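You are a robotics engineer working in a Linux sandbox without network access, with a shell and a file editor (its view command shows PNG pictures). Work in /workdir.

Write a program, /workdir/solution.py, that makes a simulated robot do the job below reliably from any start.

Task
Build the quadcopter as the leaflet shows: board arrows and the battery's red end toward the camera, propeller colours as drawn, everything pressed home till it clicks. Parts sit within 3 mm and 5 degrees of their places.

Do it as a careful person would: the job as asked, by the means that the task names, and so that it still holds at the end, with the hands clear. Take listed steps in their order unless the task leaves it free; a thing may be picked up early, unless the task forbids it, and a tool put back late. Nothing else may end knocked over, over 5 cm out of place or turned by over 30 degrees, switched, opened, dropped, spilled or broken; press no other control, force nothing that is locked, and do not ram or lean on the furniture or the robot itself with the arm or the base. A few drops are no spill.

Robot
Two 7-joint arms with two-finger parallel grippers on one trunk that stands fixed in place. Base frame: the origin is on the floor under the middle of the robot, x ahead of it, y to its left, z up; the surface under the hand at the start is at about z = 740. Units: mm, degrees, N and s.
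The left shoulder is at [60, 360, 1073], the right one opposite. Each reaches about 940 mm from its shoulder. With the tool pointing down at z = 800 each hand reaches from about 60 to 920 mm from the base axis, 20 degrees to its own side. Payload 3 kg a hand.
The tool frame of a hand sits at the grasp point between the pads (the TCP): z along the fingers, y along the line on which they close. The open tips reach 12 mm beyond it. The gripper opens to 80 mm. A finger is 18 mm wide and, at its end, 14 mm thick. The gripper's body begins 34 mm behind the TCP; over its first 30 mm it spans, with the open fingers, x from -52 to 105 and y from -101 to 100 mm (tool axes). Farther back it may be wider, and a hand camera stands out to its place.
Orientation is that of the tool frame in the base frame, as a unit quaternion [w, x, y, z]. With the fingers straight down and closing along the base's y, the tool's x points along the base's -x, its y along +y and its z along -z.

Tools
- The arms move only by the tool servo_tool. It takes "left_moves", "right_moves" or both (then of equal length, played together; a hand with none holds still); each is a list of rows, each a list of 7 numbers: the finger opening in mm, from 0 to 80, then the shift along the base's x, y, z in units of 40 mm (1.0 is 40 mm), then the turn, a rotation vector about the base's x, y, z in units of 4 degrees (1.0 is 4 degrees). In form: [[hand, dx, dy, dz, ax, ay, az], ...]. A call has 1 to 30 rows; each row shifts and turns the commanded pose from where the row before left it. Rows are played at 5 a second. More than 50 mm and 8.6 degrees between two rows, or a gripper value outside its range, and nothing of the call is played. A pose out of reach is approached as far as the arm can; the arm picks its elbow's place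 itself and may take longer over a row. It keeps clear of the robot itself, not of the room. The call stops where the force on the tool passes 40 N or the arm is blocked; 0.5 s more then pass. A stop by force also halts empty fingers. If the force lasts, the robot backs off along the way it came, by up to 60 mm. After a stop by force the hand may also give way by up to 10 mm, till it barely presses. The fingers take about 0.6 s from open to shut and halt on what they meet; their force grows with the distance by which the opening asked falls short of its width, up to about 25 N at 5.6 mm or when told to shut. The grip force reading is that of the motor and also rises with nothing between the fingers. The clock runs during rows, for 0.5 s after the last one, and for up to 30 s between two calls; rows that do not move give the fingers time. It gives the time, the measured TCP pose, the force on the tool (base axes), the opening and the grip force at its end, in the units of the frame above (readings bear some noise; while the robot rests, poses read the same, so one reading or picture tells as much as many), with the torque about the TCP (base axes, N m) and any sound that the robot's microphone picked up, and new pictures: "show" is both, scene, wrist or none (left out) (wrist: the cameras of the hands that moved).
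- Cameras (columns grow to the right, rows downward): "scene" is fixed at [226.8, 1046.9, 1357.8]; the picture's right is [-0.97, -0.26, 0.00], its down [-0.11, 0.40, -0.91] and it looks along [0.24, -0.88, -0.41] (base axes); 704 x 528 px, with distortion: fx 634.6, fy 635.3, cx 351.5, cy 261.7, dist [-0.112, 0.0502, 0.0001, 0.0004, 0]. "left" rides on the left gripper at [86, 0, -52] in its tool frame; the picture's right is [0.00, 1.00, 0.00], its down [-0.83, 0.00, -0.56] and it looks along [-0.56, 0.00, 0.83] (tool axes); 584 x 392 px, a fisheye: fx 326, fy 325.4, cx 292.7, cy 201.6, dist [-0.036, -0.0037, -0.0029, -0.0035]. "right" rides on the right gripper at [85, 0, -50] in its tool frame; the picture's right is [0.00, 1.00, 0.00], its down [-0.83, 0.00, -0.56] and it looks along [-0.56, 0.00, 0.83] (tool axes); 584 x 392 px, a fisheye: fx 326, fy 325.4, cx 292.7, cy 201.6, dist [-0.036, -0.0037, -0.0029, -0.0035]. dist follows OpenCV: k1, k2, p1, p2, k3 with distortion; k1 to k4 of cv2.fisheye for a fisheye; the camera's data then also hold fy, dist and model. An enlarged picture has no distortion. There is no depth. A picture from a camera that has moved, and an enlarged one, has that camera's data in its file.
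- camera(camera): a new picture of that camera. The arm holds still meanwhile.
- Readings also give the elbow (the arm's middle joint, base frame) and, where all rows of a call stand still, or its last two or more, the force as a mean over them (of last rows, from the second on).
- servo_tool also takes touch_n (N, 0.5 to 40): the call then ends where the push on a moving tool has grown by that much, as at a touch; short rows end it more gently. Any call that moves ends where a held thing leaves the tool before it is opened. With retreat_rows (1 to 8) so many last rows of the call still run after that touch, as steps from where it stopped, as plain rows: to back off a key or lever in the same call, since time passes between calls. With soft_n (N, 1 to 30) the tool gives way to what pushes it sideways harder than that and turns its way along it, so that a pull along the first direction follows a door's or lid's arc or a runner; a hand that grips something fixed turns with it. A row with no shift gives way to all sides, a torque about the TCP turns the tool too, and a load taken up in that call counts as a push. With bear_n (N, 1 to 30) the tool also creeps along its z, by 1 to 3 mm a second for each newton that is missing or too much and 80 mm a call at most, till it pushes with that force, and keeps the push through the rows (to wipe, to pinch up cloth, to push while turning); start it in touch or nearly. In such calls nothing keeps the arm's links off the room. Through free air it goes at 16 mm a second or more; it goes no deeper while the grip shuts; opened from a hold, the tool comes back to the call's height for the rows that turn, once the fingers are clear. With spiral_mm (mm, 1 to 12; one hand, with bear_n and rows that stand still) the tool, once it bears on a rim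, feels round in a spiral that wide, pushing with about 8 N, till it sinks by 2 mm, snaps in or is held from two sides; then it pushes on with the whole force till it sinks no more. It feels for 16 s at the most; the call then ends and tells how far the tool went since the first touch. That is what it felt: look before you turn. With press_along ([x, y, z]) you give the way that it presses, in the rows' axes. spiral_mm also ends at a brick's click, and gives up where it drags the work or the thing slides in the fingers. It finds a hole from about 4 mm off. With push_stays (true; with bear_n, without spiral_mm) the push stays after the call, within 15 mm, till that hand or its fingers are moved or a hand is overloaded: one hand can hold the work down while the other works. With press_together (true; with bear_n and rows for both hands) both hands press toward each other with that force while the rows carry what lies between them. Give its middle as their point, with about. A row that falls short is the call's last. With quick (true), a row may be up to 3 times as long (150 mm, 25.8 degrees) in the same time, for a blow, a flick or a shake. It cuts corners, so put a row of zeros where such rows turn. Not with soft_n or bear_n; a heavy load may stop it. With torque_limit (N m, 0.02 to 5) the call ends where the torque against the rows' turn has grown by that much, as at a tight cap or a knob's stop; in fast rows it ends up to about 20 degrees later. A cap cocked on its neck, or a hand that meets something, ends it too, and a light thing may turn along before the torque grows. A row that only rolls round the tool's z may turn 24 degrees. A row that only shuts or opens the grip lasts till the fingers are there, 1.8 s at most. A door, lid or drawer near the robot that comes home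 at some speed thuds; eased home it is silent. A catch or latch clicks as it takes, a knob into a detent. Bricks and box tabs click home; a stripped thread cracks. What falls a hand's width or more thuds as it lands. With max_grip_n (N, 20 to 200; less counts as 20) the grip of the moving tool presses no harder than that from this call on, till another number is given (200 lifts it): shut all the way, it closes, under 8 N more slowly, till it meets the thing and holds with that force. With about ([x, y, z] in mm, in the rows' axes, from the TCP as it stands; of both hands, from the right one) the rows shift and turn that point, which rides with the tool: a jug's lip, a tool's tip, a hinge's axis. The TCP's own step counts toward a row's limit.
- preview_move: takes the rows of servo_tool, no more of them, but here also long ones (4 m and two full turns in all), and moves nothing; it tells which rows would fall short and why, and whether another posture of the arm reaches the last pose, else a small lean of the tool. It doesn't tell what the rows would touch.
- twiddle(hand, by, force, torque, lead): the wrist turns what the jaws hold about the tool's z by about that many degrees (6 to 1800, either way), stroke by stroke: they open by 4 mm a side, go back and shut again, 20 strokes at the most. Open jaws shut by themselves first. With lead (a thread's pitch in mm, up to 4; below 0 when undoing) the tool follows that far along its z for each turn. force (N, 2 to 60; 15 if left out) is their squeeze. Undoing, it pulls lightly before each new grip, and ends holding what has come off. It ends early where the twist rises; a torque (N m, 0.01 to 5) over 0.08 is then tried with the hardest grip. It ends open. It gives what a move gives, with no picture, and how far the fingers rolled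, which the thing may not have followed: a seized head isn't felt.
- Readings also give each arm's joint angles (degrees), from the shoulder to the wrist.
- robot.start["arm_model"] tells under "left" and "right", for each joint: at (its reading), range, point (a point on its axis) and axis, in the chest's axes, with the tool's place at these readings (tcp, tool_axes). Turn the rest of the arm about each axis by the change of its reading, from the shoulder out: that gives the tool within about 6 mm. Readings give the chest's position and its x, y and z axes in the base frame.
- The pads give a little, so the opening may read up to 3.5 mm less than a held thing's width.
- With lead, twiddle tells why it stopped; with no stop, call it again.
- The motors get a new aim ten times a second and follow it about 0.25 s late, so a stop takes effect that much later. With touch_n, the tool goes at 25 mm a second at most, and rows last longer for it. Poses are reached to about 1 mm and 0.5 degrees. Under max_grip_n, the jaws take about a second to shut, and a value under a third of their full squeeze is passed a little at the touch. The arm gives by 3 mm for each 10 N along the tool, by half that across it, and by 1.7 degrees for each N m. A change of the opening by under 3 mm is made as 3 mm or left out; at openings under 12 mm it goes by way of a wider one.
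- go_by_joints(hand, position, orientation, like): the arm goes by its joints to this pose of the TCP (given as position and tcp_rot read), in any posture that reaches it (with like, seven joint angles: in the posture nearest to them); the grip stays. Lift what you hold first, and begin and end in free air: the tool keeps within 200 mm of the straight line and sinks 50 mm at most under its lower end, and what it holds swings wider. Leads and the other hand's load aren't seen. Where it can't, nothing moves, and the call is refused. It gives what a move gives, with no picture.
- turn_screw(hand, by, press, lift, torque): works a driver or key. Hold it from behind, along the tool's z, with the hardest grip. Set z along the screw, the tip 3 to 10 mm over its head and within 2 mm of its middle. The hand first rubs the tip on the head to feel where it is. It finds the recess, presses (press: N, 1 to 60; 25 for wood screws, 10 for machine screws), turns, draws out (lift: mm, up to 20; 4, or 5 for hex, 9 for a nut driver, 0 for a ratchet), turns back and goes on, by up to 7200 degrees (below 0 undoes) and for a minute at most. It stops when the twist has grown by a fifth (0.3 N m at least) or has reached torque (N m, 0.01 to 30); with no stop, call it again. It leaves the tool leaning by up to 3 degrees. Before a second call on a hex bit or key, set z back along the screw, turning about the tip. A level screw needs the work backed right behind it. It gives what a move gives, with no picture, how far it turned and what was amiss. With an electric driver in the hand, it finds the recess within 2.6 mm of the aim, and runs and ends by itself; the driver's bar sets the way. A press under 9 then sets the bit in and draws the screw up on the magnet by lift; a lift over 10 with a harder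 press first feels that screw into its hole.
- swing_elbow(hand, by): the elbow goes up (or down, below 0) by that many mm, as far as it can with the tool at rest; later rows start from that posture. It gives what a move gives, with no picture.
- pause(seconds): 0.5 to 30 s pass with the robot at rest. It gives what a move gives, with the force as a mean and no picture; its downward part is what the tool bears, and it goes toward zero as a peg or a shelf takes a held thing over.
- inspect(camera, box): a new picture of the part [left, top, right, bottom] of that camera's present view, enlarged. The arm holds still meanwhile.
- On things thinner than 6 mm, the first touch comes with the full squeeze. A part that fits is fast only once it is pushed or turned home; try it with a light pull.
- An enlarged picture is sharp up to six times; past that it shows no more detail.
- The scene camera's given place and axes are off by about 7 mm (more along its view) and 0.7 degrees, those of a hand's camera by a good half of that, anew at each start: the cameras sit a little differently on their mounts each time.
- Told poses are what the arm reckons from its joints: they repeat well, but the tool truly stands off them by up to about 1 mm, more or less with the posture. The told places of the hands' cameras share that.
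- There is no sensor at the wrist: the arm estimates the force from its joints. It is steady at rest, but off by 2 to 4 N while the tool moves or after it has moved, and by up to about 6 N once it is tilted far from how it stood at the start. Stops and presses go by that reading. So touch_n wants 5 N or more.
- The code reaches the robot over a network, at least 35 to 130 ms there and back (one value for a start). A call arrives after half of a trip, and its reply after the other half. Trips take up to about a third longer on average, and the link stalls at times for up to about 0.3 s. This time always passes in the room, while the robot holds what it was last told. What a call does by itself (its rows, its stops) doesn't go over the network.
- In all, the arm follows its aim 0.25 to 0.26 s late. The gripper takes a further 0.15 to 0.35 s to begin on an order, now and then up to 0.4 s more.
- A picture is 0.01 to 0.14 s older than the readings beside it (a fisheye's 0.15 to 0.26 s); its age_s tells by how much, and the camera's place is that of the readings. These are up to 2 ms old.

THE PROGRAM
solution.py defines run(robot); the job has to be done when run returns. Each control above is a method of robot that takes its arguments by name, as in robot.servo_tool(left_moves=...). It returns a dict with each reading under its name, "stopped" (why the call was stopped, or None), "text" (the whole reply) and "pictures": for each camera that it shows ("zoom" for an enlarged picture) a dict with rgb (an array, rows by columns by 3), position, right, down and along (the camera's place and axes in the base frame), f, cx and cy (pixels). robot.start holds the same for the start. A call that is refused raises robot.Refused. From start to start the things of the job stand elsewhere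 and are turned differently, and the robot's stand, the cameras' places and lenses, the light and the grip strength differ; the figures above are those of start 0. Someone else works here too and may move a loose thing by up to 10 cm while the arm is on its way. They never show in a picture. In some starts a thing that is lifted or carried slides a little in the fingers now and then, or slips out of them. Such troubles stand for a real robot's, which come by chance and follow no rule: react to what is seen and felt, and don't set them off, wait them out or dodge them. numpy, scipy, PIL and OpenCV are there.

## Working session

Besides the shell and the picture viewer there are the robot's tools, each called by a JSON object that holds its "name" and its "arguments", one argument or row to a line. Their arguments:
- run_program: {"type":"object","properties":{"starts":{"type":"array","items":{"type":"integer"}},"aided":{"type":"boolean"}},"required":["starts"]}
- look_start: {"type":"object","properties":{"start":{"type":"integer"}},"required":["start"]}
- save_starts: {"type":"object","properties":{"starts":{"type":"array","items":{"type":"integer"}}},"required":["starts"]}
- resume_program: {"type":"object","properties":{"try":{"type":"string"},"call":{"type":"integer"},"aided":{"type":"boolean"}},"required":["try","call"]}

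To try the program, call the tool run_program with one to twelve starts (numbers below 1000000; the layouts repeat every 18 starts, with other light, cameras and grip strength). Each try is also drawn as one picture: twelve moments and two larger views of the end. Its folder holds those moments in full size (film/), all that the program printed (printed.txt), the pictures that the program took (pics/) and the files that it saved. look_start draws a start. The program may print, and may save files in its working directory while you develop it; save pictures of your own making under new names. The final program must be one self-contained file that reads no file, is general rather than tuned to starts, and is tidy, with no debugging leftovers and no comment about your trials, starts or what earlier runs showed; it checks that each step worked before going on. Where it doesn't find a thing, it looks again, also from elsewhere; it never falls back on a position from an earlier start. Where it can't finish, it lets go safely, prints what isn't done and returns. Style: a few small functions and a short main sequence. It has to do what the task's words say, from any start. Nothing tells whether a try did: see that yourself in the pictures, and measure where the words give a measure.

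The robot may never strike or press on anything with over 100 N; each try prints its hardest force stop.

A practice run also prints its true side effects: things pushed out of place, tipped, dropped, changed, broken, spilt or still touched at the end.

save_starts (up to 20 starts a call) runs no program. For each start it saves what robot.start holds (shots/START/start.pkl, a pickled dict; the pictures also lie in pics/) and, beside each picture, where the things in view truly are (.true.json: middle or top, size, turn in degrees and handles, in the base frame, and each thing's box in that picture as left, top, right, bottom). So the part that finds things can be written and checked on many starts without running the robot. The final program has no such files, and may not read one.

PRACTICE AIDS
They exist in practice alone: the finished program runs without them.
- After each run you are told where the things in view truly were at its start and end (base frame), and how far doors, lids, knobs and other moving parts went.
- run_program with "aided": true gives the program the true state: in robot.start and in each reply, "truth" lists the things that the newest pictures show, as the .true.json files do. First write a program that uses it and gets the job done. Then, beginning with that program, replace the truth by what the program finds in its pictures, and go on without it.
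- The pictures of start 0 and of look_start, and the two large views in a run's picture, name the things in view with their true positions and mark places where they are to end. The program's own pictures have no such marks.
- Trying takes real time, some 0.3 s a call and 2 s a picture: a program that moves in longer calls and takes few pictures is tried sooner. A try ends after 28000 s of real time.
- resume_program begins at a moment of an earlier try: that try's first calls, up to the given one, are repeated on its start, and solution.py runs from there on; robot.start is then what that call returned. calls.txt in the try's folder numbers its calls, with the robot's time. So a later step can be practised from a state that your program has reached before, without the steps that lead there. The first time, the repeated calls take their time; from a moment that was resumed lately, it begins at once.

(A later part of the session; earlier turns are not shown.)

```bash
cd /workdir/dev; cat p0_head.py p1_geometry.py p2_models.py
```

```text
"""Builds the quadcopter of the leaflet with two arms.

Every part has a small 3D model whose edges are fitted to the pictures of the hand cameras: on the table
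before the grasp, in the fingers over its place, and on the frame afterwards.  Lengths are in mm, angles in
degrees, and poses are 4 x 4 matrices in the base frame unless a name says otherwise.
"""
import itertools
from contextlib import suppress
from dataclasses import dataclass
from functools import reduce

import cv2
import numpy as np
from scipy.optimize import least_squares
from scipy.spatial import ConvexHull
from scipy.spatial.transform import Rotation


class Astray(Exception):
    """A thing is not where it was thought to be, or a step did not work; near tells where to look."""

    def __init__(self, message, near):
        super().__init__(message)
        self.near = np.array(near[:2])


# ---------------------------------------------------------------- poses and shapes

def pose(x=0.0, y=0.0, z=0.0, yaw=0.0, pitch=0.0, roll=0.0):
    T = np.eye(4)
    T[:3, :3] = Rotation.from_euler("ZXY", [yaw, roll, pitch], degrees=True).as_matrix()
    T[:3, 3] = x, y, z
    return T


def shift(vector):
    T = np.eye(4)
    T[:3, 3] = vector
    return T


def twist(step):
    """The pose of a shift (mm) and a rotation vector (radians)."""
    T = np.eye(4)
    T[:3, :3], T[:3, 3] = cv2.Rodrigues(np.array(step[3:6], float))[0], step[:3]
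    return T


def untwist(T):
    return np.r_[T[:3, 3], Rotation.from_matrix(T[:3, :3]).as_rotvec()]


inv = np.linalg.inv
UP = np.array([0.0, 0.0, 1.0])


def apply(T, points):
    return np.asarray(points, float) @ T[:3, :3].T + T[:3, 3]


def unit(v):
    return v / (np.linalg.norm(v, axis=-1, keepdims=True) + 1e-12)


def heading(vector):
    return np.degrees(np.arctan2(vector[1], vector[0]))


def angle(a, b):
    return np.degrees(np.arccos(np.clip(np.sum(unit(a) * unit(b), -1), -1, 1)))


def ring(radius, z, x=0.0, y=0.0, corners=32):
    a = np.linspace(0, 2 * np.pi, corners, endpoint=False)
    return np.c_[x + radius * np.cos(a), y + radius * np.sin(a), np.full(corners, z)]


def outline(length, width, z, x=0.0, y=0.0, corner=0.0):
    """A level rectangle, its corners rounded."""
    points = []
    for quarter, (sx, sy) in enumerate([(1, 1), (-1, 1), (-1, -1), (1, -1)]):
        for a in (quarter + np.linspace(0, 1, 5 if corner else 1)) * np.pi / 2:
            points.append([x + sx * (length / 2 - corner) + corner * np.cos(a),
                           y + sy * (width / 2 - corner) + corner * np.sin(a), z])
    return np.array(points)


def mirrored(half, z):
    """A level polygon from its half on the +y side."""
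    return np.array([(x, y, z) for x, y in half] + [(x, -y, z) for x, y in half[::-1] if y])


def prism(base, top):
    return np.r_[base, base * [1, 1, 0] + [0, 0, top]]


def lathe(profile, x=0.0, y=0.0, corners=32):
    return np.vstack([ring(radius, z, x, y, corners) for radius, z in profile])


def pillow(length, width, height, fillet):
    """A box with rounded edges that stands on z = 0."""
    arc = [(fillet * np.sin(a), fillet * (1 - np.cos(a))) for a in np.radians([1, 22, 45, 68, 90])]
    return np.vstack([outline(length - 2 * (fillet - r), width - 2 * (fillet - r), z, corner=r)
                      for r, rise in arc for z in (rise, height - rise)])


class Shape:
    """Convex solids and closed lines, as points along the edges that a camera may see."""

    def __init__(self, solids, lines=(), step=1.0):
        self.solids, self.lines, self.hulls, edges = solids, list(lines), [], []
        for corners in solids:
            hull = ConvexHull(corners)
            self.hulls.append(np.unique(hull.equations.round(4), axis=0))
            face, k = np.nonzero(hull.neighbors > np.arange(len(hull.simplices))[:, None])
            ends = corners[hull.simplices[face[:, None], (k[:, None] + [1, 2]) % 3]]
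            normals = np.stack([hull.equations[face, :3], hull.equations[hull.neighbors[face, k], :3]], 1)
            edges.append(np.concatenate([ends, normals], 1)[angle(normals[:, 0], normals[:, 1]) > 1])
        for line in lines:
            up = np.tile(UP, (len(line), 1))
            edges.append(np.stack([line, np.roll(line, 1, 0), up, -up], 1))
        a, b, n1, n2 = np.concatenate(edges).transpose(1, 0, 2)
        length = np.linalg.norm(b - a, axis=1)
        count = np.ceil(length / step).astype(int)
        edge = np.repeat(np.arange(len(a)), count)
        share = np.concatenate([(np.arange(n) + 0.5) / n for n in count])
        self.points = a[edge] + (b - a)[edge] * share[:, None]
        self.tangents, self.n1, self.n2 = unit(b - a)[edge], n1[edge], n2[edge]
        self.weights = (length / np.maximum(count, 1))[edge]
        self.crease = angle(self.n1, self.n2) > 27
        self.corners = np.vstack([*solids, *lines])
        self.middle = (self.corners.min(0) + self.corners.max(0)) / 2
        self.radius = np.linalg.norm(self.corners - self.middle, axis=1).max()

    def hides(self, points, eye):
        """Which of the points lie behind a solid as seen from the eye (all in the shape's own frame)."""
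        rays = unit(eye - points)
        hidden = np.zeros(len(points), bool)
        for planes in self.hulls:
            slope = rays @ planes[:, :3].T + 1e-9
            reach = -(points @ planes[:, :3].T + planes[:, 3] + 0.05) / slope
            enter = np.where(slope < 0, reach, 0).max(1)
            hidden |= np.maximum(enter, 0) < np.where(slope > 0, reach, np.inf).min(1)
        return hidden

    def visible(self, eye):
        rays = unit(eye - self.points)
        a, b = np.sum(rays * self.n1, 1), np.sum(rays * self.n2, 1)
        found = np.nonzero((a * b < 0) | (self.crease & (a > 0) & (b > 0)))[0]
        return found[~self.hides(self.points[found], eye)]


# ---------------------------------------------------------------- the kit (x forward, z up from the underside)

TABLE = 740.0
DECK = 16.0
CUPS = [(75, 82), (75, -82), (-75, -82), (-75, 82)]
CORNERS = list(itertools.product((-15.25, 15.25), repeat=2))


def frame_shape():
    solids = [prism(mirrored([(88, 13), (60, 27), (-6, 27), (-80, 18), (-100, 8)], 10), DECK),
              prism(outline(75.9, 31.9, DECK, -39.5, corner=1.5), 22),
              prism(outline(21.7, 24.7, DECK, 76, corner=1.5), 21), prism(ring(7, DECK, -91), 26)]
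    lines = [outline(72.3, 28.3, 22, -39.5), outline(18.15, 21.15, 21, 76), ring(4.2, 26, -91)]
    for x, y in CUPS:
        strut = apply(pose(x, y, yaw=np.degrees(np.arctan2(y, x))), prism(outline(59, 13.1, 10, -45.5), DECK))
        solids += [prism(ring(17.1, 10, x, y), 22), strut]
        lines.append(ring(15, 22, x, y))
    solids += [lathe([(1.5, DECK), (1.5, 39.5), (0.5, 41)], 30 + x, y, 16) for x, y in CORNERS]
    for side in (1, -1):
        solids += [prism(outline(27.7, 1.7, DECK, 30, side * 21.6), 18.6),
                   prism(outline(2.8, 27.7, DECK, 30 + side * 24.05), 18.6)]
    return Shape(solids, lines, 2.0)


def board_shape():
    solids = [prism(outline(38, 38, 4.15, corner=3.7), 5.8), prism(outline(18, 15, 5.8), 8.3)]
    solids += [prism(outline(18, 5.8, 1, y=y), 8.8) for y in (16.1, -16.1)]
    solids += [prism(ring(3.7, 0, x, y, 24), 10) for x, y in CORNERS]
    arrow = mirrored([(8.6, 0), (-0.1, 6.45), (-0.1, 2.1), (-8.1, 2.1)], 8.3)
    return Shape(solids, [ring(1.7, 10, x, y, 16) for x, y in CORNERS] + [arrow], 0.8)


def camera_shape():
    lens = apply(pose(z=13.8, pitch=90), lathe([(5.4, 7.8), (6.5, 12.2), (6.5, 19.3)]))
    return Shape([pillow(15.7, 18.85, 22.1, 1.15), lens], [], 0.6)


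def battery_shape():
    return Shape([pillow(70, 26.1, 21, 1.9)], [np.array([[23.7, -11, 21], [23.7, 11, 21]])], 0.8)


def canopy_shape():
    shell = np.r_[prism(outline(57, 51, 0, corner=4.1), 26), outline(51, 45, 31, corner=5)]
    return Shape([shell], [outline(2.75, 25.75, 31, 6 * k, corner=1.35) for k in range(-3, 4)], 0.8)


def motor_shape():
    shaft = lathe([(2.5, 19.8), (2.5, 27.5), (1.5, 29)], corners=16)
    return Shape([prism(ring(14, 0), 7.05), prism(ring(13.88, 7.05), 19.83), shaft], [], 0.6)


def aerial_shape():
    return Shape([lathe([(2.4, 0), (3, 1), (3, 8)]), prism(ring(5.1, 8), 16.1), prism(ring(2.2, 16.1), 50),
                  lathe([(5, 50), (9.05, 54), (9.05, 68.1), (7, 70.2)])], [], 0.6)


def propeller_shape(hand):
    radii = [8, 12, 17, 23, 29, 35, 41, 46, 50.7]
    upper = [radii, [4.7, 6.5, 8.05, 8.9, 8.5, 7, 4.35, 1.4, -2], [7, 7.7, 8.15, 8.25, 7.8, 7.1, 6.35, 5.75, 5]]
    lower = [radii, [-4.5, -6.3, -7.95, -9.25, -9.65, -9.3, -8.25, -7.1, -4.5], [2.4, 1.8, 1.3, 1.1, 1.4, 2.1, 2.95, 3.65, 4.1]]
    blade = np.r_[np.transpose(upper), np.transpose(lower)[::-1]] * [1, hand, 1]
    return Shape([prism(ring(7.53, 0), 9)], [ring(2.5, 0, corners=16), ring(2.5, 9, corners=16), blade, blade * [-1, -1, 1]], 0.7)


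def hand_shape(opening):
    solids = [prism(outline(40, 200, 34), 100)]
    for side in (1, -1):
        pad, joint, slide = side * (opening / 2 + np.array([7, 12, 13]))
        solids += [prism(outline(18, 14, -12, y=pad), 6),
                   np.r_[outline(19, 8, 6, y=joint), prism(outline(22, 27, 23, y=slide), 36)]]
    return Shape(solids, step=50)


@dataclass(eq=False)
class Kind:
    """A kind of part: how it is told, held and put in."""
    name: str
    shape: Shape
    colour: str
    patch: tuple                            # middle and size of what has that colour
    holds: list = ()                        # point, line of closing, width, least height of the finger tips
    spare: list = ()                        # more holds, good only for moving it on the table
    entry: float = 0                        # how far over its seat it first meets something
    top: float = 0                          # where it is pressed home
    topple: float = 0                       # the lean from which it falls back into its usual way of lying
    turns: tuple = (0,)                     # the yaws that look alike
    rests: tuple = (pose(), pose(z=12))     # how it may lie on the table or a peg board, the usual way first
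    light: tuple = ()                       # points that are lighter than those opposite

    def lean(self, T):
        """How far a pose is tipped from the usual way of lying."""
        return abs(angle(T[2, :3], UP) - angle(self.rests[0][2, :3], UP))


def across(yaws, width, tip, z, x=0):
    return [((x, 0, z), pose(yaw=yaw)[:3, 1], width, tip) for yaw in yaws]


ROUND = range(0, 360, 20)
FRAME = Kind("frame", frame_shape(), "white", (0, 0, DECK, 30), rests=(pose(), pose(z=-10), pose(z=10)))
GREEN, PURPLE = (Kind(colour + " board", board_shape(), colour, (0, 0, 6, 11),
                      holds=across([0], 38, tip, 5), spare=across([90], 38, 1.2, 5), entry=entry, top=8.8, topple=70,
                      light=((1.3, 3.4, 8.3), (1.3, -3.4, 8.3)))
                 for colour, tip, entry in (("green", 3.4, 25), ("purple", 1.5, 15)))
CAMERA = Kind("camera", camera_shape(), "black", (3, 0, 15, 7),
              holds=across([0], 19, 6.8, 11), spare=across([90], 27, 3, 12, 5.5), entry=5, top=22, topple=22)
BATTERY = Kind("battery", battery_shape(), "yellow", (-6, 0, 18, 13),
               holds=across([0], 26, 7.8, 10.5), spare=across([90], 70, 3, 10.5), entry=6, top=21, topple=35,
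               light=((-30, 8, 21), (-30, -8, 21)))
CANOPY = Kind("canopy", canopy_shape(), "red", (0, 0, 22, 20),
              holds=across([0], 51, 7.8, 14), spare=across([90], 57, 5, 14), entry=25, top=31, topple=35, turns=(0, 180))
MOTOR = Kind("motor", motor_shape(), "red", (0, 0, 15, 9),
             holds=across(range(0, 180, 20), 28, 7.8, 10), entry=6, top=20, topple=42, turns=ROUND)
AERIAL = Kind("aerial", aerial_shape(), "white", (0, 0, 61, 6),
              holds=across([0], 18, 1.5, 61), spare=[((0, 0, 35), UP, 70, 1), *across([0], 4.4, 1, 40), *across([0], 10, 1, 12)],
              entry=8, top=70, topple=60, turns=ROUND,
              rests=(pose(z=4.4, pitch=85.3), pose(z=16, pitch=96), pose(z=2.5, pitch=71), pose(z=16.4, pitch=85.3)))
ORANGE, BLUE = (Kind(colour + " propeller", propeller_shape(hand), colour, (0, 0, 5, 20),
                     holds=across([0, -9, 9], 15, 1.4, 4.5), entry=9, top=9, topple=78, turns=(0, 180),
                     rests=(pose(z=24), pose(), pose(z=12))) for colour, hand in (("orange", 1), ("blue", -1)))
KINDS = [BATTERY, CANOPY, MOTOR, GREEN, PURPLE, ORANGE, BLUE, AERIAL, CAMERA]

# The leaflet: each step lists (kind, seat on the frame).
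STEPS = [[(GREEN, pose(30, 0, DECK))], [(PURPLE, pose(30, 0, DECK + 10))], [(CAMERA, pose(76, 0, DECK))],
         [(BATTERY, pose(-39.5, 0, DECK))], [(CANOPY, pose(30, 0, DECK))],
         [(MOTOR, pose(x, y, DECK)) for x, y in CUPS], [(AERIAL, pose(-91, 0, 18))],
         [(kind, pose(x, y, DECK + 20.6)) for kind, (x, y) in zip([ORANGE, BLUE] * 2, CUPS)]]
```

```bash
cd /workdir/dev; cat p3_vision.py
```

```text
# ---------------------------------------------------------------- pictures and fitting shapes to them

class View:
    """A picture with its lens, the camera's pose, and the (shape, pose) pairs known to stand in the way."""

    def __init__(self, rgb, lens, T, blockers=()):
        self.rgb, self.lens, self.T, self.blockers = rgb, lens, T, list(blockers)
        self.eye = T[:3, 3]

    def project(self, points):
        q, lens = (np.asarray(points, float) - self.eye) @ self.T[:3, :3], self.lens
        if lens.get("model") == "fisheye":
            off_axis = np.hypot(q[..., :1], q[..., 1:2]) + 1e-9
            theta = np.minimum(np.arctan2(off_axis, q[..., 2:]), 1.25)
            flat = q[..., :2] / off_axis * theta * np.polyval([*lens["dist"][::-1], 1], theta ** 2)
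        else:
            flat = q[..., :2] / np.maximum(q[..., 2:], 1e-3)
        return flat * [lens["f"], lens.get("fy", lens["f"])] + [lens["cx"], lens["cy"]]

    def inside(self, pixels, margin=2):
        return np.all((pixels >= margin) & (pixels < np.array(self.rgb.shape[1::-1]) - margin - 1), axis=-1)

    def scale(self, point):
        """Pixels per mm at a point."""
        across = unit(np.cross(point - self.eye, self.T[:3, 1]))
        return np.linalg.norm(self.project(point + across) - self.project(point))

    def sample(self, points, blur=0.0):
        pixels = self.project(points).astype(np.float32)
        rgb = cv2.GaussianBlur(self.rgb, (0, 0), blur) if blur > 0.3 else self.rgb
        return cv2.remap(rgb, pixels[..., 0], pixels[..., 1], cv2.INTER_LINEAR, borderMode=cv2.BORDER_REPLICATE)

    def hidden(self, points):
        hidden = ~self.inside(self.project(points))
        for shape, T in self.blockers:
            hidden |= shape.hides(apply(inv(T), points), apply(inv(T), self.eye))
        return hidden

    def edges(self, shape, T):
        """The shape's edge points that show here: places, pixels, normals in the picture and weights."""
        found = shape.visible(apply(inv(T), self.eye))
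        found = found[~self.hidden(apply(T, shape.points[found]))]
        points, tangents = apply(T, shape.points[found]), shape.tangents[found] @ T[:3, :3].T
        pixels = self.project(points)
        along = unit(self.project(points + 0.1 * tangents) - pixels)
        seen_length = np.linalg.norm(np.cross(tangents, unit(points - self.eye)), axis=1)
        return points, pixels, along[:, ::-1] * [-1, 1], shape.weights[found] * seen_length


def tones(rgb, blur):
    """Colours on a scale on which dark things have as much contrast as light ones."""
    return np.log(cv2.GaussianBlur(rgb.astype(np.float32), (0, 0), blur) + 30)


def edge_offsets(image, pixels, normals, span):
    """How far along each normal the best edge lies (pixels), and how strong it is (0 to 1)."""
    step = max(0.5, span / 10)
    offsets = np.arange(-np.ceil(span / step) - 2, np.ceil(span / step) + 3) * step
    grid = (pixels[:, None] + offsets[:, None] * normals[:, None]).astype(np.float32)
    profile = cv2.remap(image, grid[..., 0], grid[..., 1], cv2.INTER_CUBIC, borderMode=cv2.BORDER_REPLICATE)
    slope = np.linalg.norm(profile[:, 2:] - profile[:, :-2], axis=2) / step / 2
    before, here, after = slope[:, :-2], slope[:, 1:-1], slope[:, 2:]
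    strength = np.where((here > before) & (here >= after), here ** 2 / (here ** 2 + 0.035 ** 2), 0)
    best = np.argmax(strength * np.sqrt(here) * np.exp(-2 * (offsets[2:-2] / span) ** 2), 1)
    a, b, c, strength = (v[np.arange(len(best)), best] for v in (before, here, after, strength))
    return offsets[2:-2][best] + step * np.clip((a - c) / (2 * (a - 2 * b + c) - 1e-9), -1, 1), strength


def refine(views, shape, start, slack, spans=(2.0, 1.2, 0.7, 0.4)):
    """Fits a shape's pose to the edges in the views.  slack tells how far it may be from the start (mm along
    and degrees about the base's axes).  Gives the pose and the share of the shape's edges that were found."""
    scaled = np.kron(np.eye(2), start[:3, :3]) / np.r_[slack[:3], np.radians(slack[3:])][:, None]
    T, stiffness = start, scaled.T @ scaled
    for span in spans:
        reach = [max(span * view.scale(apply(T, shape.middle)), 1.5) for view in views]
        images = [tones(view.rgb, max(0.7, r / 6)) for view, r in zip(views, reach)]
        for _ in range(2):
            rows, hits, total = [], 0.0, 1e-9
            for view, image, r in zip(views, images, reach):
                points, pixels, normals, weights = view.edges(shape, T)
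                if len(points) < 10:
                    continue
                offsets, strength = edge_offsets(image, pixels, normals, r)
                nudged = [apply(T @ twist(1e-3 * e) @ inv(T), points) for e in np.eye(6)]
                slopes = np.stack([np.sum((view.project(p) - pixels) * normals, 1) for p in nudged], 1) * 1e3
                rows.append(np.c_[slopes / r, offsets / r, weights * strength])
                hits += np.sum(weights * strength * (np.abs(offsets) < 0.6 * r))
                total += weights.sum()
            if not rows:
                return T, 0.0
            slopes, offsets, weights = np.split(np.vstack(rows), [6, 7], axis=1)
            step = np.zeros(6)
            for width in (1.0, 0.7, 0.5, 0.5):
                weighted = (slopes * weights / (1 + ((offsets - slopes @ step[:, None]) / width) ** 2) ** 2).T
                step = np.linalg.solve(weighted @ slopes + stiffness,
                                       weighted @ offsets[:, 0] - stiffness @ untwist(inv(start) @ T))
            T = T @ twist(step)
    return T, hits / total


def facing_axes(view, point):
    """Right, down and ahead for the camera turned toward a point."""
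    along = unit(point - view.eye)
    right = unit(np.cross(view.T[:3, 1], along))
    return np.c_[right, np.cross(along, right), along]


def matcher(view, shape, centre, size, shifts, detail):
    """A function that tells for a pose near the centre how well the shape's edges match the picture after each
    of the shifts.  It works on a small undistorted view that holds the edges' directions as doubled angles."""
    T = shift(view.eye)
    T[:3, :3] = facing_axes(view, centre)
    aimed = View(None, dict(f=detail * np.linalg.norm(centre - view.eye), cx=0, cy=0), T)
    moves = np.round(aimed.project(centre + shifts)).astype(int)
    half, margin = int(size * detail) + 4, np.abs(moves).max()
    grid = np.stack(np.meshgrid(*[np.arange(-half - margin, half + margin + 1) / detail] * 2), -1)
    image = tones(view.sample(centre + grid @ T[:3, :2].T, blur=0.4 * view.scale(centre) / detail), 0.8)
    dx, dy = (cv2.Sobel(image, cv2.CV_32F, *order) / 8 for order in ((1, 0), (0, 1)))
    xx, yy, xy = (np.sum(product, 2) for product in (dx * dx, dy * dy, dx * dy))
    field = np.float32(np.dstack([xx - yy, 2 * xy]) / (xx + yy + 0.08 ** 2)[..., None])
    index, turn = (moves + margin) @ [1, 2 * margin + 1], np.arctan2(*(T[:3, 0] @ view.T[:3, :2])[::-1])

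    def match(guess):
        points, _, normals, weights = view.edges(shape, guess)
        cells = np.clip(np.round(aimed.project(points)).astype(int) + half, 0, 2 * half)
        doubled = 2 * (np.arctan2(normals[:, 1], normals[:, 0]) - turn)
        template = np.zeros((2 * half + 1, 2 * half + 1, 2), np.float32)
        np.add.at(template, (cells[:, 1], cells[:, 0]), weights[:, None] * np.c_[np.cos(doubled), np.sin(doubled)])
        return cv2.matchTemplate(field, template, cv2.TM_CCORR).take(index) / (6 * shape.radius)

    return match


def search(views, shape, guesses, reach, detail=2.0, level=True, depth=0):
    """Slides each guessed pose to where its edges match the pictures best: by up to reach mm (level, or else across
    the first view's line of sight) and by up to depth along that line.  Gives (score, pose) pairs, the best first."""
    centres = np.array([apply(T, shape.middle) for T in guesses])
    centre, found = centres.mean(0), []
    axes, steps = facing_axes(views[0], centre), np.arange(-reach, reach + 0.1, 1 / detail)
    shifts = np.stack(np.meshgrid(steps, steps, np.arange(-depth, depth + 0.1, 1.5 / detail)), -1).reshape(-1, 3) @ axes.T
    shifts -= level * np.outer(shifts[:, 2] / axes[2, 2], axes[:, 2])
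    size = 1.15 * shape.radius + np.linalg.norm(centres - centre, axis=1).max()
    matchers = [matcher(view, shape, centre, size, shifts, detail) for view in views]
    for T in guesses:
        scores = sum(match(T) for match in matchers) / len(views)
        found.append((scores.max(), shift(shifts[scores.argmax()]) @ T))
    return sorted(found, key=lambda match: -match[0])


def slack_of(kind):
    """How loosely a part's resting pose is known: it lies level, except for the aerial."""
    return [3, 3, 1, 2, 2, 3] if kind is AERIAL else [3, 3, 0.4, 0.2, 0.2, 3]


def turned(T, shape, yaws):
    """The pose turned about the upright through the shape's middle."""
    middle = apply(T, shape.middle)
    return [pose(*middle, yaw) @ shift(-middle) @ T for yaw in yaws]


def locate(view, shape, guesses, reach, slack, level=True, detail=2.0):
    """The best fit from any of the guesses: (pose, support)."""
    matches = search([view], shape, guesses, reach, detail, level)[:2]
    return max([(guesses[0], 0.0)] + [refine([view], shape, T, slack) for _, T in matches], key=lambda fit: fit[1])


def facing_right(view, kind, T):
    """From 1 where the arrow or the coloured end shows as this pose has it, to -1 where it is the other way round."""
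    if not kind.light:
        return 0.0
    light, dark = view.sample(apply(T, [kind.light, np.multiply(kind.light, [-1, -1, 1])]))[..., 1].mean(1) + 10
    return np.tanh(2 * np.log(light / dark))


def identify(view, kind, spot, reach, like=None, shape=None, rests=None):
    """The likeliest (pose, support) of a part at rest whose coloured patch shows near a spot, turned any way or
    roughly like a given pose."""
    shape, best = shape or kind.shape, (None, 0.0)
    for rank, rest in enumerate(rests or kind.rests):
        patch = apply(rest, kind.patch[:3])
        place = view.eye + (spot - view.eye) * (TABLE + patch[2] - view.eye[2]) / (spot - view.eye)[2]
        yaws = np.arange(0, (*kind.turns, 360)[1] if kind is not AERIAL else 360, 7.5)
        if like is not None:
            turn = like[:2, :3] @ rest[:2, :3].T
            yaws = heading([turn[0, 0] + turn[1, 1], turn[1, 0] - turn[0, 1]]) + np.arange(-15, 16, 5)
        matches = search([view], shape, [pose(*place, yaw) @ shift(-patch) @ rest for yaw in yaws],
                         reach, np.clip(36 / shape.radius, 0.4, 2))
        for _ in range(4):
            if matches and matches[0][0] > 0.1:
                start = matches[0][1]
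                T, support = refine([view], shape, start, slack_of(kind), np.geomspace(1.5 + shape.radius / 40, 0.45, 4))
                best = max(best, (T, support + 0.1 * min(facing_right(view, kind, T) - 0.3, 0) - 0.02 * rank), key=lambda fit: fit[1])
                matches = [match for match in matches if angle(match[1][:3, 1], start[:3, 1]) > 40 and match[0] > 0.6 * matches[0][0]]
        if best[1] > 0.74:
            break
    return best


def attitudes(kind, step):
    """Poses that cover all the ways in which a part may be turned about its middle."""
    period = (*kind.turns, 360)[1]
    for pitch in range(0, 181, step):
        spins = np.linspace(0, period, max(1, round(period * np.sin(np.radians(pitch)) / step)), endpoint=False)
        for yaw, spin in itertools.product(range(0, 360, step), spins):
            yield pose(yaw=yaw, pitch=pitch) @ pose(yaw=spin) @ shift(-kind.shape.middle)


def recognise(views, kind, spot):
    """The likeliest (pose, support) of a part that may lie any way up and on top of something, near the first
    view's line of sight to a spot."""
    shape, fits = kind.shape, []
    size, ray = shape.radius, spot - views[0].eye
    spot = spot + ray * 10 / ray[2]
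    matches = search(views[:1], shape, [shift(spot) @ T for T in attitudes(kind, 15)], kind.patch[3] + 8, 18 / size, False)
    matches = search(views, shape, [T for _, T in matches[:200]], size / 8, 18 / size, False, 30)
    while matches and len(fits) < 10:
        start = matches[0][1]
        T = refine(views, shape, start, [5, 5, 5, 10, 10, 10], np.geomspace(1.5 + size / 12, 0.6, 5))[0]
        support = np.mean([refine([view], shape, T, [0.5] * 6, (0.8, 0.45))[1] for view in views])
        length = sum(view.edges(shape, T)[3].sum() for view in views)
        fits.append(((support - 0.4 + 0.1 * facing_right(views[0], kind, T)) * length, T, support))
        matches = [match for match in matches if np.linalg.norm(untwist(inv(start) @ match[1])[3:]) > 0.4]
    if DEBUG: print('; '.join(f'{m:.0f} {s:.2f} {desc(T)[3:].round()}' for m, T, s in fits))  #dev
    return max(fits, key=lambda fit: fit[0])[1:]


# ---------------------------------------------------------------- colours

CORNER, EXTENT = np.array([150, -900]), (1100, 1700)      # the stretch of the room that is mapped
CELLS = np.dstack([*(np.mgrid[:EXTENT[0]:2, :EXTENT[1]:2] + CORNER[:, None, None] + 0.5),
                   np.full(np.divide(EXTENT, 2).astype(int), TABLE + 12)])
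ANY, MAT = (-99, 999), (60, 79, 65)
# The ranges of hue, saturation and brightness against the surroundings.
COLOURS = dict(red=[(-15, 15), (0.3, 1), ANY], orange=[(15, 42), (0.6, 1), ANY], yellow=[(42, 70), (0.35, 1), ANY],
               green=[(85, 128), (0.38, 1), ANY], blue=[(188, 216), (0.45, 1), ANY], purple=[(240, 310), (0.12, 1), ANY],
               black=[ANY, (0, 0.2), (0, 0.72)], white=[ANY, (0, 0.22), (1.25, 99)], mat=[(100, 170), (0.12, 0.4), ANY],
               wood=[(24, 46), (0.33, 0.68), ANY], slate=[(190, 218), (0.2, 0.5), ANY], navy=[(218, 250), (0.45, 1), ANY])


class Chart:
    """A picture laid flat on the table in cells of 2 mm, its colours set right by the green of the mat."""

    def __init__(self, view):
        coarse = CELLS[::5, ::5]
        hidden = view.hidden(coarse.reshape(-1, 3)).reshape(coarse.shape[:2]).astype(np.uint8)
        self.shown = cv2.resize(cv2.dilate(hidden, np.ones((3, 3))), CELLS.shape[1::-1]) == 0
        self.steep = angle(view.eye - CELLS, UP) < 50
        rgb = view.sample(CELLS, 0.6).astype(np.float32)
        mat = rgb[self.shown & (np.hypot(CELLS[..., 0] - 600, CELLS[..., 1]) < 330)]
        mat = np.vstack([mat[(mat[:, 1] > 1.05 * mat[:, 0]) & (mat[:, 1] > 1.02 * mat[:, 2])], MAT])
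        hue, saturation, self.value = cv2.split(cv2.cvtColor(rgb * np.float32(MAT / np.median(mat, 0)), cv2.COLOR_RGB2HSV))
        surroundings = cv2.medianBlur(np.clip(self.value, 1, 255).astype(np.uint8), 91)
        self.features = (hue + 40) % 360 - 40, saturation, self.value / surroundings

    def mask(self, colour):
        return self.shown & np.all([(f >= low) & (f <= high) for f, (low, high) in zip(self.features, COLOURS[colour])], 0)

    def spots(self, kind):
        """Where patches of this kind's colour and size lie on or near the mat, the clearest first."""
        mask, size = np.float32(self.mask(kind.colour)), kind.patch[3]
        heat = cv2.GaussianBlur(mask, (0, 0), size / 2) - 1.5 * cv2.GaussianBlur(mask, (0, 0), size * 1.1)
        heat *= self.steep & (cv2.blur(np.float32(self.mask("mat")), (131, 131)) > 0.06)
        peaks = (heat >= cv2.dilate(heat, np.ones((2 * size + 1,) * 2))) & (heat > max(0.025, 0.4 * heat.max()))
        return CELLS[peaks][np.argsort(-heat[peaks])]


def stretches(mask, size):
    """The parts of a mask that have room for a square of this size (mm)."""
    return cv2.morphologyEx(np.uint8(mask), cv2.MORPH_OPEN, np.ones((size // 4 * 2 + 1,) * 2)) > 0


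def read_ground(charts):
    """From all charts: the bare mat, the heights of the peg boards and of what stands round the mat (leaflets
    lean back, all else is upright), and the y values taken up by a wall."""
    mat = stretches(np.any([chart.mask("mat") for chart in charts], 0), 16)
    rim = max(cv2.findContours(np.uint8(mat), cv2.RETR_EXTERNAL, cv2.CHAIN_APPROX_SIMPLE)[0], key=cv2.contourArea)
    inner = cv2.fillConvexPoly(np.zeros(mat.shape, np.uint8), np.int32(cv2.boxPoints(cv2.minAreaRect(rim))), 1) > 0
    table = [stretches(cv2.medianBlur(np.uint8(chart.mask("mat") | chart.mask("wood") | chart.mask("slate")), 7), 44)
             for chart in charts]
    shown = np.any([chart.shown for chart in charts], 0)
    boards = inner & ~mat & (cv2.dilate(np.uint8(stretches(inner & ~mat, 76)), np.ones((17, 17))) > 0)
    upright = stretches(shown & np.all([chart.mask("navy") | ~chart.shown for chart in charts], 0), 50)
    labels = cv2.connectedComponents(np.uint8(stretches(~np.any(table, 0) & ~mat & ~boards & (CELLS[..., 0] > 520), 110)))[1]
    leaning = np.isin(labels, labels[-1]) & (labels > 0)
    wall = leaning[190:330].all(0)
    heights = 2.75 * np.cumsum(leaning, 0) + 12 * (leaning | boards) + 320 * (upright | wall)
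    heights = cv2.resize(np.float32(np.minimum(heights, 320)), EXTENT[::-1], interpolation=cv2.INTER_NEAREST)
    return mat, TABLE + heights, CELLS[0, wall, 1]
```

```bash
cd /workdir/dev; cat p4_arm.py p5_room.py
```

```text
# ---------------------------------------------------------------- the arms

GIVE = 0.6                # mm by which the aim runs ahead of a pressing hand for each newton
TOOL = pose(pitch=180)    # A hand's pose is that of its TCP with z up the fingers and x away from the camera.


def camera_pose(picture):
    T = shift(picture["position"])
    T[:3, :3] = Rotation.from_matrix(np.c_[picture["right"], picture["down"], picture["along"]]).as_matrix()
    return T


class Linkage:
    """The geometry of an arm: what it can reach, and how its joints follow the hand."""

    def __init__(self, start, side):
        model, chest = start["arm_model"][side], np.array(start["chest position"])
        self.sign, self.zero, self.range = 1 if side == "left" else -1, np.array(model["at"]), np.array(model["range"])
        self.pivots, self.axes = model["point"] + chest, unit(np.array(model["axis"]))
        self.tcp = shift(model["tcp"] + chest)
        self.tcp[:3, :3] = np.transpose(model["tool_axes"])
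        self.shoulder, self.rest = self.pivots[0], pose(430, 380 * self.sign, 1130)
        self.upper, self.fore = np.linalg.norm(self.pivots[[3, 4]] - self.pivots[[0, 3]], axis=1)

    def posture(self, T):
        """With the elbow up: the reach to spare, the wrist's bend and roll, and the places of wrist and elbow."""
        up = T[:3, 2]
        knuckle = T[:3, 3] + 207 * up
        forearm = unit((knuckle - self.shoulder) * [1, 1, 0])
        for _ in range(5):
            out = unit(forearm - up * (forearm @ up))
            wrist = knuckle - 88 * out
            span = np.linalg.norm(wrist - self.shoulder)
            ahead = (wrist - self.shoulder) / span
            over = unit([0, 0, 1] - ahead * ahead[2])
            dip = np.arccos(min((self.fore ** 2 + span ** 2 - self.upper ** 2) / (2 * self.fore * span), 1))
            forearm = ahead * np.cos(dip + 0.211) - over * np.sin(dip + 0.211)
        elbow = wrist - self.fore * (ahead * np.cos(dip) - over * np.sin(dip))
        bend = angle(forearm, -up) * np.sign(out[:2] @ ahead[:2])
        roll = self.sign * np.degrees(np.arctan2(np.cross(out, T[:3, 0]) @ up, out @ T[:3, 0]))
        return self.upper + self.fore - span, bend, (roll + 225) % 360 - 225, wrist, elbow

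    def ease(self, T):
        """How far the pose is inside the arm's limits and clear of the other, parked hand; below 0 it is not."""
        spare, bend, roll, _, _ = self.posture(T)
        apart = np.linalg.norm(apply(T, 207 * UP)[:2] - self.rest[:2, 3] * [1, -1])
        return min(spare - 2, 470 - spare, apart - 220, 3 * min(bend - 11, 150 - bend, 111 - roll, roll + 201))

    def coordinates(self, T):
        """x, y, z, yaw, pitch and roll, the yaw counted the way round that the wrist can go."""
        yaw, roll, pitch = Rotation.from_matrix(T[:3, :3]).as_euler("ZXY", degrees=True)
        _, _, turn, wrist, _ = self.posture(T)
        near = heading(wrist - self.shoulder) + self.sign * turn
        return np.array([*T[:3, 3], near + (yaw - near + 180) % 360 - 180, pitch, roll])

    def between(self, a, b, stride, turn=7.0):
        a, b = self.coordinates(a), self.coordinates(b)
        count = int(max(np.linalg.norm((b - a)[:3]) / stride, np.abs(b - a)[3:].sum() / turn)) + 1
        return [pose(*(a + (b - a) * k / count)) for k in range(1, count + 1)]

    def skeleton(self, joints):
        """The hand's pose, the elbow's place and the Jacobian (m, radians) at these joint angles."""
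        T, pivots, axes = np.eye(4), [], []
        for pivot, axis, turn in zip(self.pivots, self.axes, np.radians(joints - self.zero)):
            pivots.append(apply(T, pivot))
            axes.append(T[:3, :3] @ axis)
            T = T @ shift(pivot) @ twist([0, 0, 0, *axis * turn]) @ shift(-pivot)
        T = T @ self.tcp @ TOOL
        return T, pivots[3], np.c_[np.cross(axes, T[:3, 3] - pivots) / 1000, axes].T

    def follow(self, joints, goal, swing=0.0):
        """The joint angles after a short step to a pose, and after a swing of the elbow by a few degrees."""
        for wish in (swing, 0):
            T, _, jacobian = self.skeleton(joints)
            free = np.radians([0, 0, wish, 0, 0, 0, 0])
            error = np.r_[(goal - T)[:3, 3] / 1000, untwist(goal @ inv(T))[3:]] - jacobian @ free
            step = free + jacobian.T @ np.linalg.solve(jacobian @ jacobian.T + 1e-4 * np.eye(6), error)
            joints = np.clip(joints + np.degrees(step), *self.range.T)
        return joints

    def safe_steps(self, joints, path, room):
        """How many of the poses it can follow before the elbow strays, or passes the room that it has to its
        side, or a joint nears its stop."""
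        for count, T in enumerate(path):
            joints = self.follow(joints, T)
            elbow = self.skeleton(joints)[1]
            if (self.sign * elbow[1] > room or np.linalg.norm(elbow - self.posture(T)[4]) > 170
                    or np.min((joints[:, None] - self.range) * [1, -1]) < 1.5):
                return count
        return len(path)

    def swings(self, joints, T):
        """Series of postures that swing the elbow farther and farther while the hand stays at its pose."""
        for swing in (-8, 8):
            series = [joints]
            for _ in range(9):
                series = series + [reduce(lambda q, _: self.follow(q, T, swing), range(3), series[-1])]
                yield series[1:]


class Arm(Linkage):
    """One arm of the robot: where it is, where it was told to be, and its camera."""

    def __init__(self, robot, side):
        super().__init__(robot.start, side)
        self.robot, self.side, self.sounds = robot, side, ""
        self.read(robot.start)
        self.aim, self.opening, self.strained, self.room = self.T, 80.0, False, 405.0
        self.lens = {key: value for key, value in robot.start["pictures"][side].items() if key != "rgb"}
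        self.mount, self.correction, self.calibrated = inv(self.T) @ camera_pose(self.lens), np.eye(4), False

    def read(self, reply):
        self.T = shift(reply[self.side + "_position"])
        self.T[:3, :3] = Rotation.from_quat(np.roll(reply[self.side + "_tcp_rot"], -1)).as_matrix() @ TOOL[:3, :3]
        self.width, self.joints = reply[self.side + "_grip_width"], np.array(reply[self.side + "_joint angles"])
        self.force = np.array(reply[self.side + "_wrist_force"])  #dev
        self.sounds += str(reply.get("heard") or "")

    def play(self, path, opening=None, **limits):
        """Goes through the poses, one row each.  Tells whether nothing stopped it."""
        self.opening = self.opening if opening is None else min(float(opening), 80.0)
        while path:
            path = self.between(self.aim, path[0], 46, 8.4)[:-1] + path
            poses, path = [self.aim] + path[:30], path[30:]
            rows = [[self.opening, *((b - a)[:3, 3] / 40).tolist(), *(np.degrees(untwist(b @ inv(a))[3:]) / 4).tolist()]
                    for a, b in zip(poses, poses[1:])]
            reply = self.robot.servo_tool(**{self.side + "_moves": rows}, **limits)
            self.read(reply)
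            miss, moved = untwist(inv(poses[-1]) @ self.T), np.any(np.abs(rows)[:, 1:] > 1e-6)
            tell(self, reply, miss, limits)  #dev
            if reply["stopped"] or "bear_n" in limits:
                self.aim, self.strained = self.T, "bear_n" in limits
                return False
            trust = 0 if limits or not moved else 1 if self.strained or np.linalg.norm(miss[:3]) > 4 else 0.35
            self.aim, self.strained = poses[-1] @ twist(trust * miss), self.strained and not moved
        return True

    def move(self, *goals, stride=40.0, **options):
        """Goes through the poses in straight lines, and comes to rest."""
        path = [self.aim]
        for goal in goals:
            path += self.between(path[-1], goal, stride)
        return self.play(path[1:] + path[-1:], **options)

    def settle(self, goal):
        """Goes to a pose nearby, and once more while it stands off sideways."""
        for _ in range(3):
            if not self.move(goal, stride=15, **({"touch_n": 9} if goal[2, 3] < self.T[2, 3] - 3 else {})):
                return False
            if np.linalg.norm((self.T - goal)[:2, 3]) < 0.5:
                break
        return True

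    def grip(self, opening):
        self.move(opening=opening)

    def press(self, force):
        """Presses down.  The push leans toward the shoulder, because the loaded arm strays outward."""
        way = unit(0.3 * unit((self.shoulder - self.T[:3, 3]) * [1, 1, 0]) - [0, 0, 1])
        if force <= 30:
            self.play([self.aim] * 7, bear_n=force, press_along=way.tolist())
            self.aim = shift(GIVE * force * way) @ self.T
        else:
            self.move(pose(z=1) @ self.T, stride=6)
            self.move(shift(17 * way) @ self.aim, stride=0.6, touch_n=force)

    def bear(self):
        """Bears down lightly, which takes a held part past a rub."""
        self.play([self.aim] * 7, bear_n=8, press_along=[0, 0, -1])

    def feel(self):
        """Feels round in a small spiral for the hole that the held part has missed."""
        self.play([self.aim] * 3, bear_n=7, spiral_mm=3, press_along=[0, 0, -1])

    def clicked(self):
        """Whether something has snapped in, and not popped out again, since the sounds were last cleared."""
        return self.sounds.rfind("snap") > self.sounds.rfind("pop")

    def swing(self, series):
        """Swings the elbow through a series of postures."""
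        position, turn = self.T[:3, 3].tolist(), np.roll(Rotation.from_matrix((self.T @ TOOL)[:3, :3]).as_quat(), 1).tolist()
        try:
            for joints in series[::-2][::-1]:
                self.read(self.robot.go_by_joints(hand=self.side, position=position, orientation=turn, like=joints.tolist()))
                trace("swing", self.side, joints, self.joints, self.T[:3, 3] - position)  #dev
        except self.robot.Refused as refusal:
            trace("swing refused", refusal)  #dev
            self.read(self.robot.swing_elbow(hand=self.side, by=300))
        self.aim = self.T

    def view(self, blockers=()):
        """The camera's view as it stands, without a picture."""
        return View(np.zeros((392, 584, 3), np.uint8), self.lens, self.T @ self.mount @ self.correction, blockers)

    def picture(self, points=None, blockers=()):
        """A new picture; with points, enlarged to show just them."""
        if points is None:
            picture = self.robot.camera(camera=self.side)["pictures"][self.side]
        else:
            pixels = np.clip(self.view().project(points), 0, [584, 392])
            middle = np.clip((pixels.min(0) + pixels.max(0)) / 2, 35, [549, 357])
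            half = np.maximum(np.ptp(pixels, axis=0) / 2, 35)
            box = np.r_[np.maximum(middle - half, 0), np.minimum(middle + half, [584, 392])]
            picture = self.robot.inspect(camera=self.side, box=[int(v) for v in box])["pictures"]["zoom"]
        told = camera_pose(picture)
        self.T = told @ inv(self.mount)
        return View(picture["rgb"], picture, told @ self.correction, [(hand_shape(self.width), self.T), *blockers])

    def facing(self, point, yaw, pitch, distance):
        """The pose from which the camera looks straight at a point."""
        T = pose(yaw=yaw, pitch=pitch)
        return shift(point - apply(T @ self.mount, [0, 0, distance])) @ T

# ---------------------------------------------------------------- keeping clear of things

def sheet(x, y, z, step=4.0):
    """Points on a box given by its (low, high) ranges: its underside and its four sides."""
    axes = [np.linspace(low, high, int((high - low) / step) + 2) for low, high in (x, y, z)]
    grid = np.stack(np.meshgrid(*axes), -1).reshape(-1, 3)
    return grid[np.isin(grid[:, 0], x) | np.isin(grid[:, 1], y) | (grid[:, 2] == z[0])]


FINGER = np.vstack([sheet((-9, 9), (0, 15), (-9, 6), 3), sheet((-6.5, 6.5), (0, 15), (-12, -11), 3),
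                    sheet((-11, 11), (4, 22), (8, 14)), sheet((-12, 12), (0, 29), (20, 30))])
BODY = np.vstack([sheet((-22, 22), (-104, 104), (31, 40), 8), sheet((-34, 34), (-106, 106), (55, 110), 14),
                  sheet((24, 55), (-17, 17), (38, 78), 8), sheet((-92, -72), (-17, 17), (31, 40), 8),
                  sheet((-108, -30), (-17, 17), (46, 76), 8), sheet((-50, 50), (-85, 85), (110, 160), 25),
                  sheet((-55, 55), (-55, 55), (160, 290), 28)])
PLAY = 11    # how much wider than a part the fingers open
JOINT = lathe([(35, -50), (55, -28), (62, 0)], corners=10)


def hand_points(opening):
    finger = FINGER + [0, opening / 2, 0]
    return np.vstack([finger, finger * [1, -1, 1], BODY])


def arm_points(arm, T, *riders):
    """Points on the forearm, and those that ride on the hand, for a pose of the hand."""
    wrist, elbow = arm.posture(T)[3:]
    return np.vstack([apply(T, np.vstack(riders))] + [JOINT + wrist + (elbow - wrist) * k for k in (0, 0.2, 0.4)])


class Relief:
    """The height of whatever stands on the table, in cells of 1 mm, and the (arm, pose) pairs that went wrong."""

    def __init__(self, ground, solids, flops):
        heights = np.full(EXTENT, TABLE, np.float32)
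        for solid in sorted(solids, key=lambda solid: solid[:, 2].max()):
            footprint = cv2.convexHull(np.round(solid[:, 1::-1] - CORNER[::-1]).astype(np.int32))
            cv2.fillConvexPoly(heights, footprint, float(solid[:, 2].max()))
        heights = np.maximum(heights, ground)
        self.heights = {margin: cv2.dilate(heights, np.ones((2 * margin + 1,) * 2, np.uint8)) for margin in (1, 6)}
        self.flops, self.costs = flops, {}

    def under(self, points, margin=1):
        cells = np.clip(np.round(points[..., :2] - CORNER).astype(int), 0, np.array(EXTENT) - 1)
        return self.heights[margin][cells[..., 0], cells[..., 1]]

    def clearance(self, points, margin=1):
        """How far the points could sink before one of them comes within the margin of something."""
        return np.min(points[:, 2] - self.under(points, margin))

    def cost(self, arm, T, width):
        """How awkward a pose of the hand round something so wide is; infinite where the arm can't take it."""
        key = arm.side, width, *np.round(T[:3] * [50, 50, 50, 2]).ravel()
        if key not in self.costs:
            self.costs[key], ease = np.inf, min(arm.ease(T), arm.ease(pose(z=50) @ T))
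            points = arm_points(arm, T, hand_points(width), hand_points(min(width + PLAY, 80))) if ease > 0 else None
            if ease > 0 and self.clearance(points) > 0.2:
                flops = sum(other is arm and np.linalg.norm(untwist(inv(flop) @ T) * [1, 1, 0.3, 60, 60, 60]) < 30
                            for other, flop in self.flops)
                self.costs[key] = (lean_cost(T) + max(0, 30 - ease) + 12 * (self.clearance(points, 6) < 0.2)
                                   + 0.04 * abs(arm.posture(T)[2] + 45) + 100 * flops)
        return self.costs[key]


def lean_cost(T):
    return 0.03 * np.degrees(np.arccos(min(T[2, 2], 1))) ** 2


def solids_at(shape, T):
    return [apply(T, solid) for solid in shape.solids + shape.lines]


class Piece:
    """A loose part and where it lies; rests holds its way of lying where that is none of the usual ones."""

    def __init__(self, kind, T, rests=None):
        self.kind, self.T, self.rests = kind, T, rests


class Bench:
    """What is known of the table: the frame with the parts in it, the loose pieces, and what else stands there."""

    def __init__(self, arms):
        self.arms, self.frame, self.built = arms, None, FRAME.shape
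        self.steps, self.fitted, self.loose, self.held = [list(step) for step in STEPS], [], [], None
        self.mat, self.ground, self.flops, self.examined = None, TABLE, [], []
        self.tried, self.unpressed = None, None

    def seats(self):
        """The (kind, seat) pairs still open in the leaflet's present step."""
        return next((step for step in self.steps if step), [])

    def missing(self, kind):
        wanted = sum(other is kind for step in self.steps for other, _ in step)
        return wanted - sum(piece.kind is kind for piece in self.loose)

    def fit(self, kind, seat):
        self.seats()[:] = [(other, T) for other, T in self.seats() if not np.allclose(T[:3, 3], seat[:3, 3])]
        self.fitted.append((kind, seat))
        self.tried, self.unpressed, self.flops = None, (kind, seat), []
        self.built = Shape(self.built.solids + [apply(seat, solid) for solid in kind.shape.solids],
                           self.built.lines + [apply(seat, line) for line in kind.shape.lines], 1.5)

    def clicked(self):
        return any(arm.clicked() for arm in self.arms)

    def relief(self, without=None):
        solids = [] if self.frame is None else solids_at(self.built, self.frame)
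        for piece in self.loose:
            solids += solids_at(piece.kind.shape, piece.T) if piece is not without else []
        return Relief(self.ground, solids, self.flops)

    def claimed(self, point, colour):
        """Whether a known part that shows this colour lies at this point."""
        known = [(piece.kind, piece.T) for piece in self.loose] + [(kind, self.frame @ T) for kind, T in self.fitted]
        return any(np.linalg.norm((apply(T, kind.patch[:3]) - point)[:2]) < kind.patch[3] + 8
                   for kind, T in known if colour in (kind.colour, "black", "white"))
```

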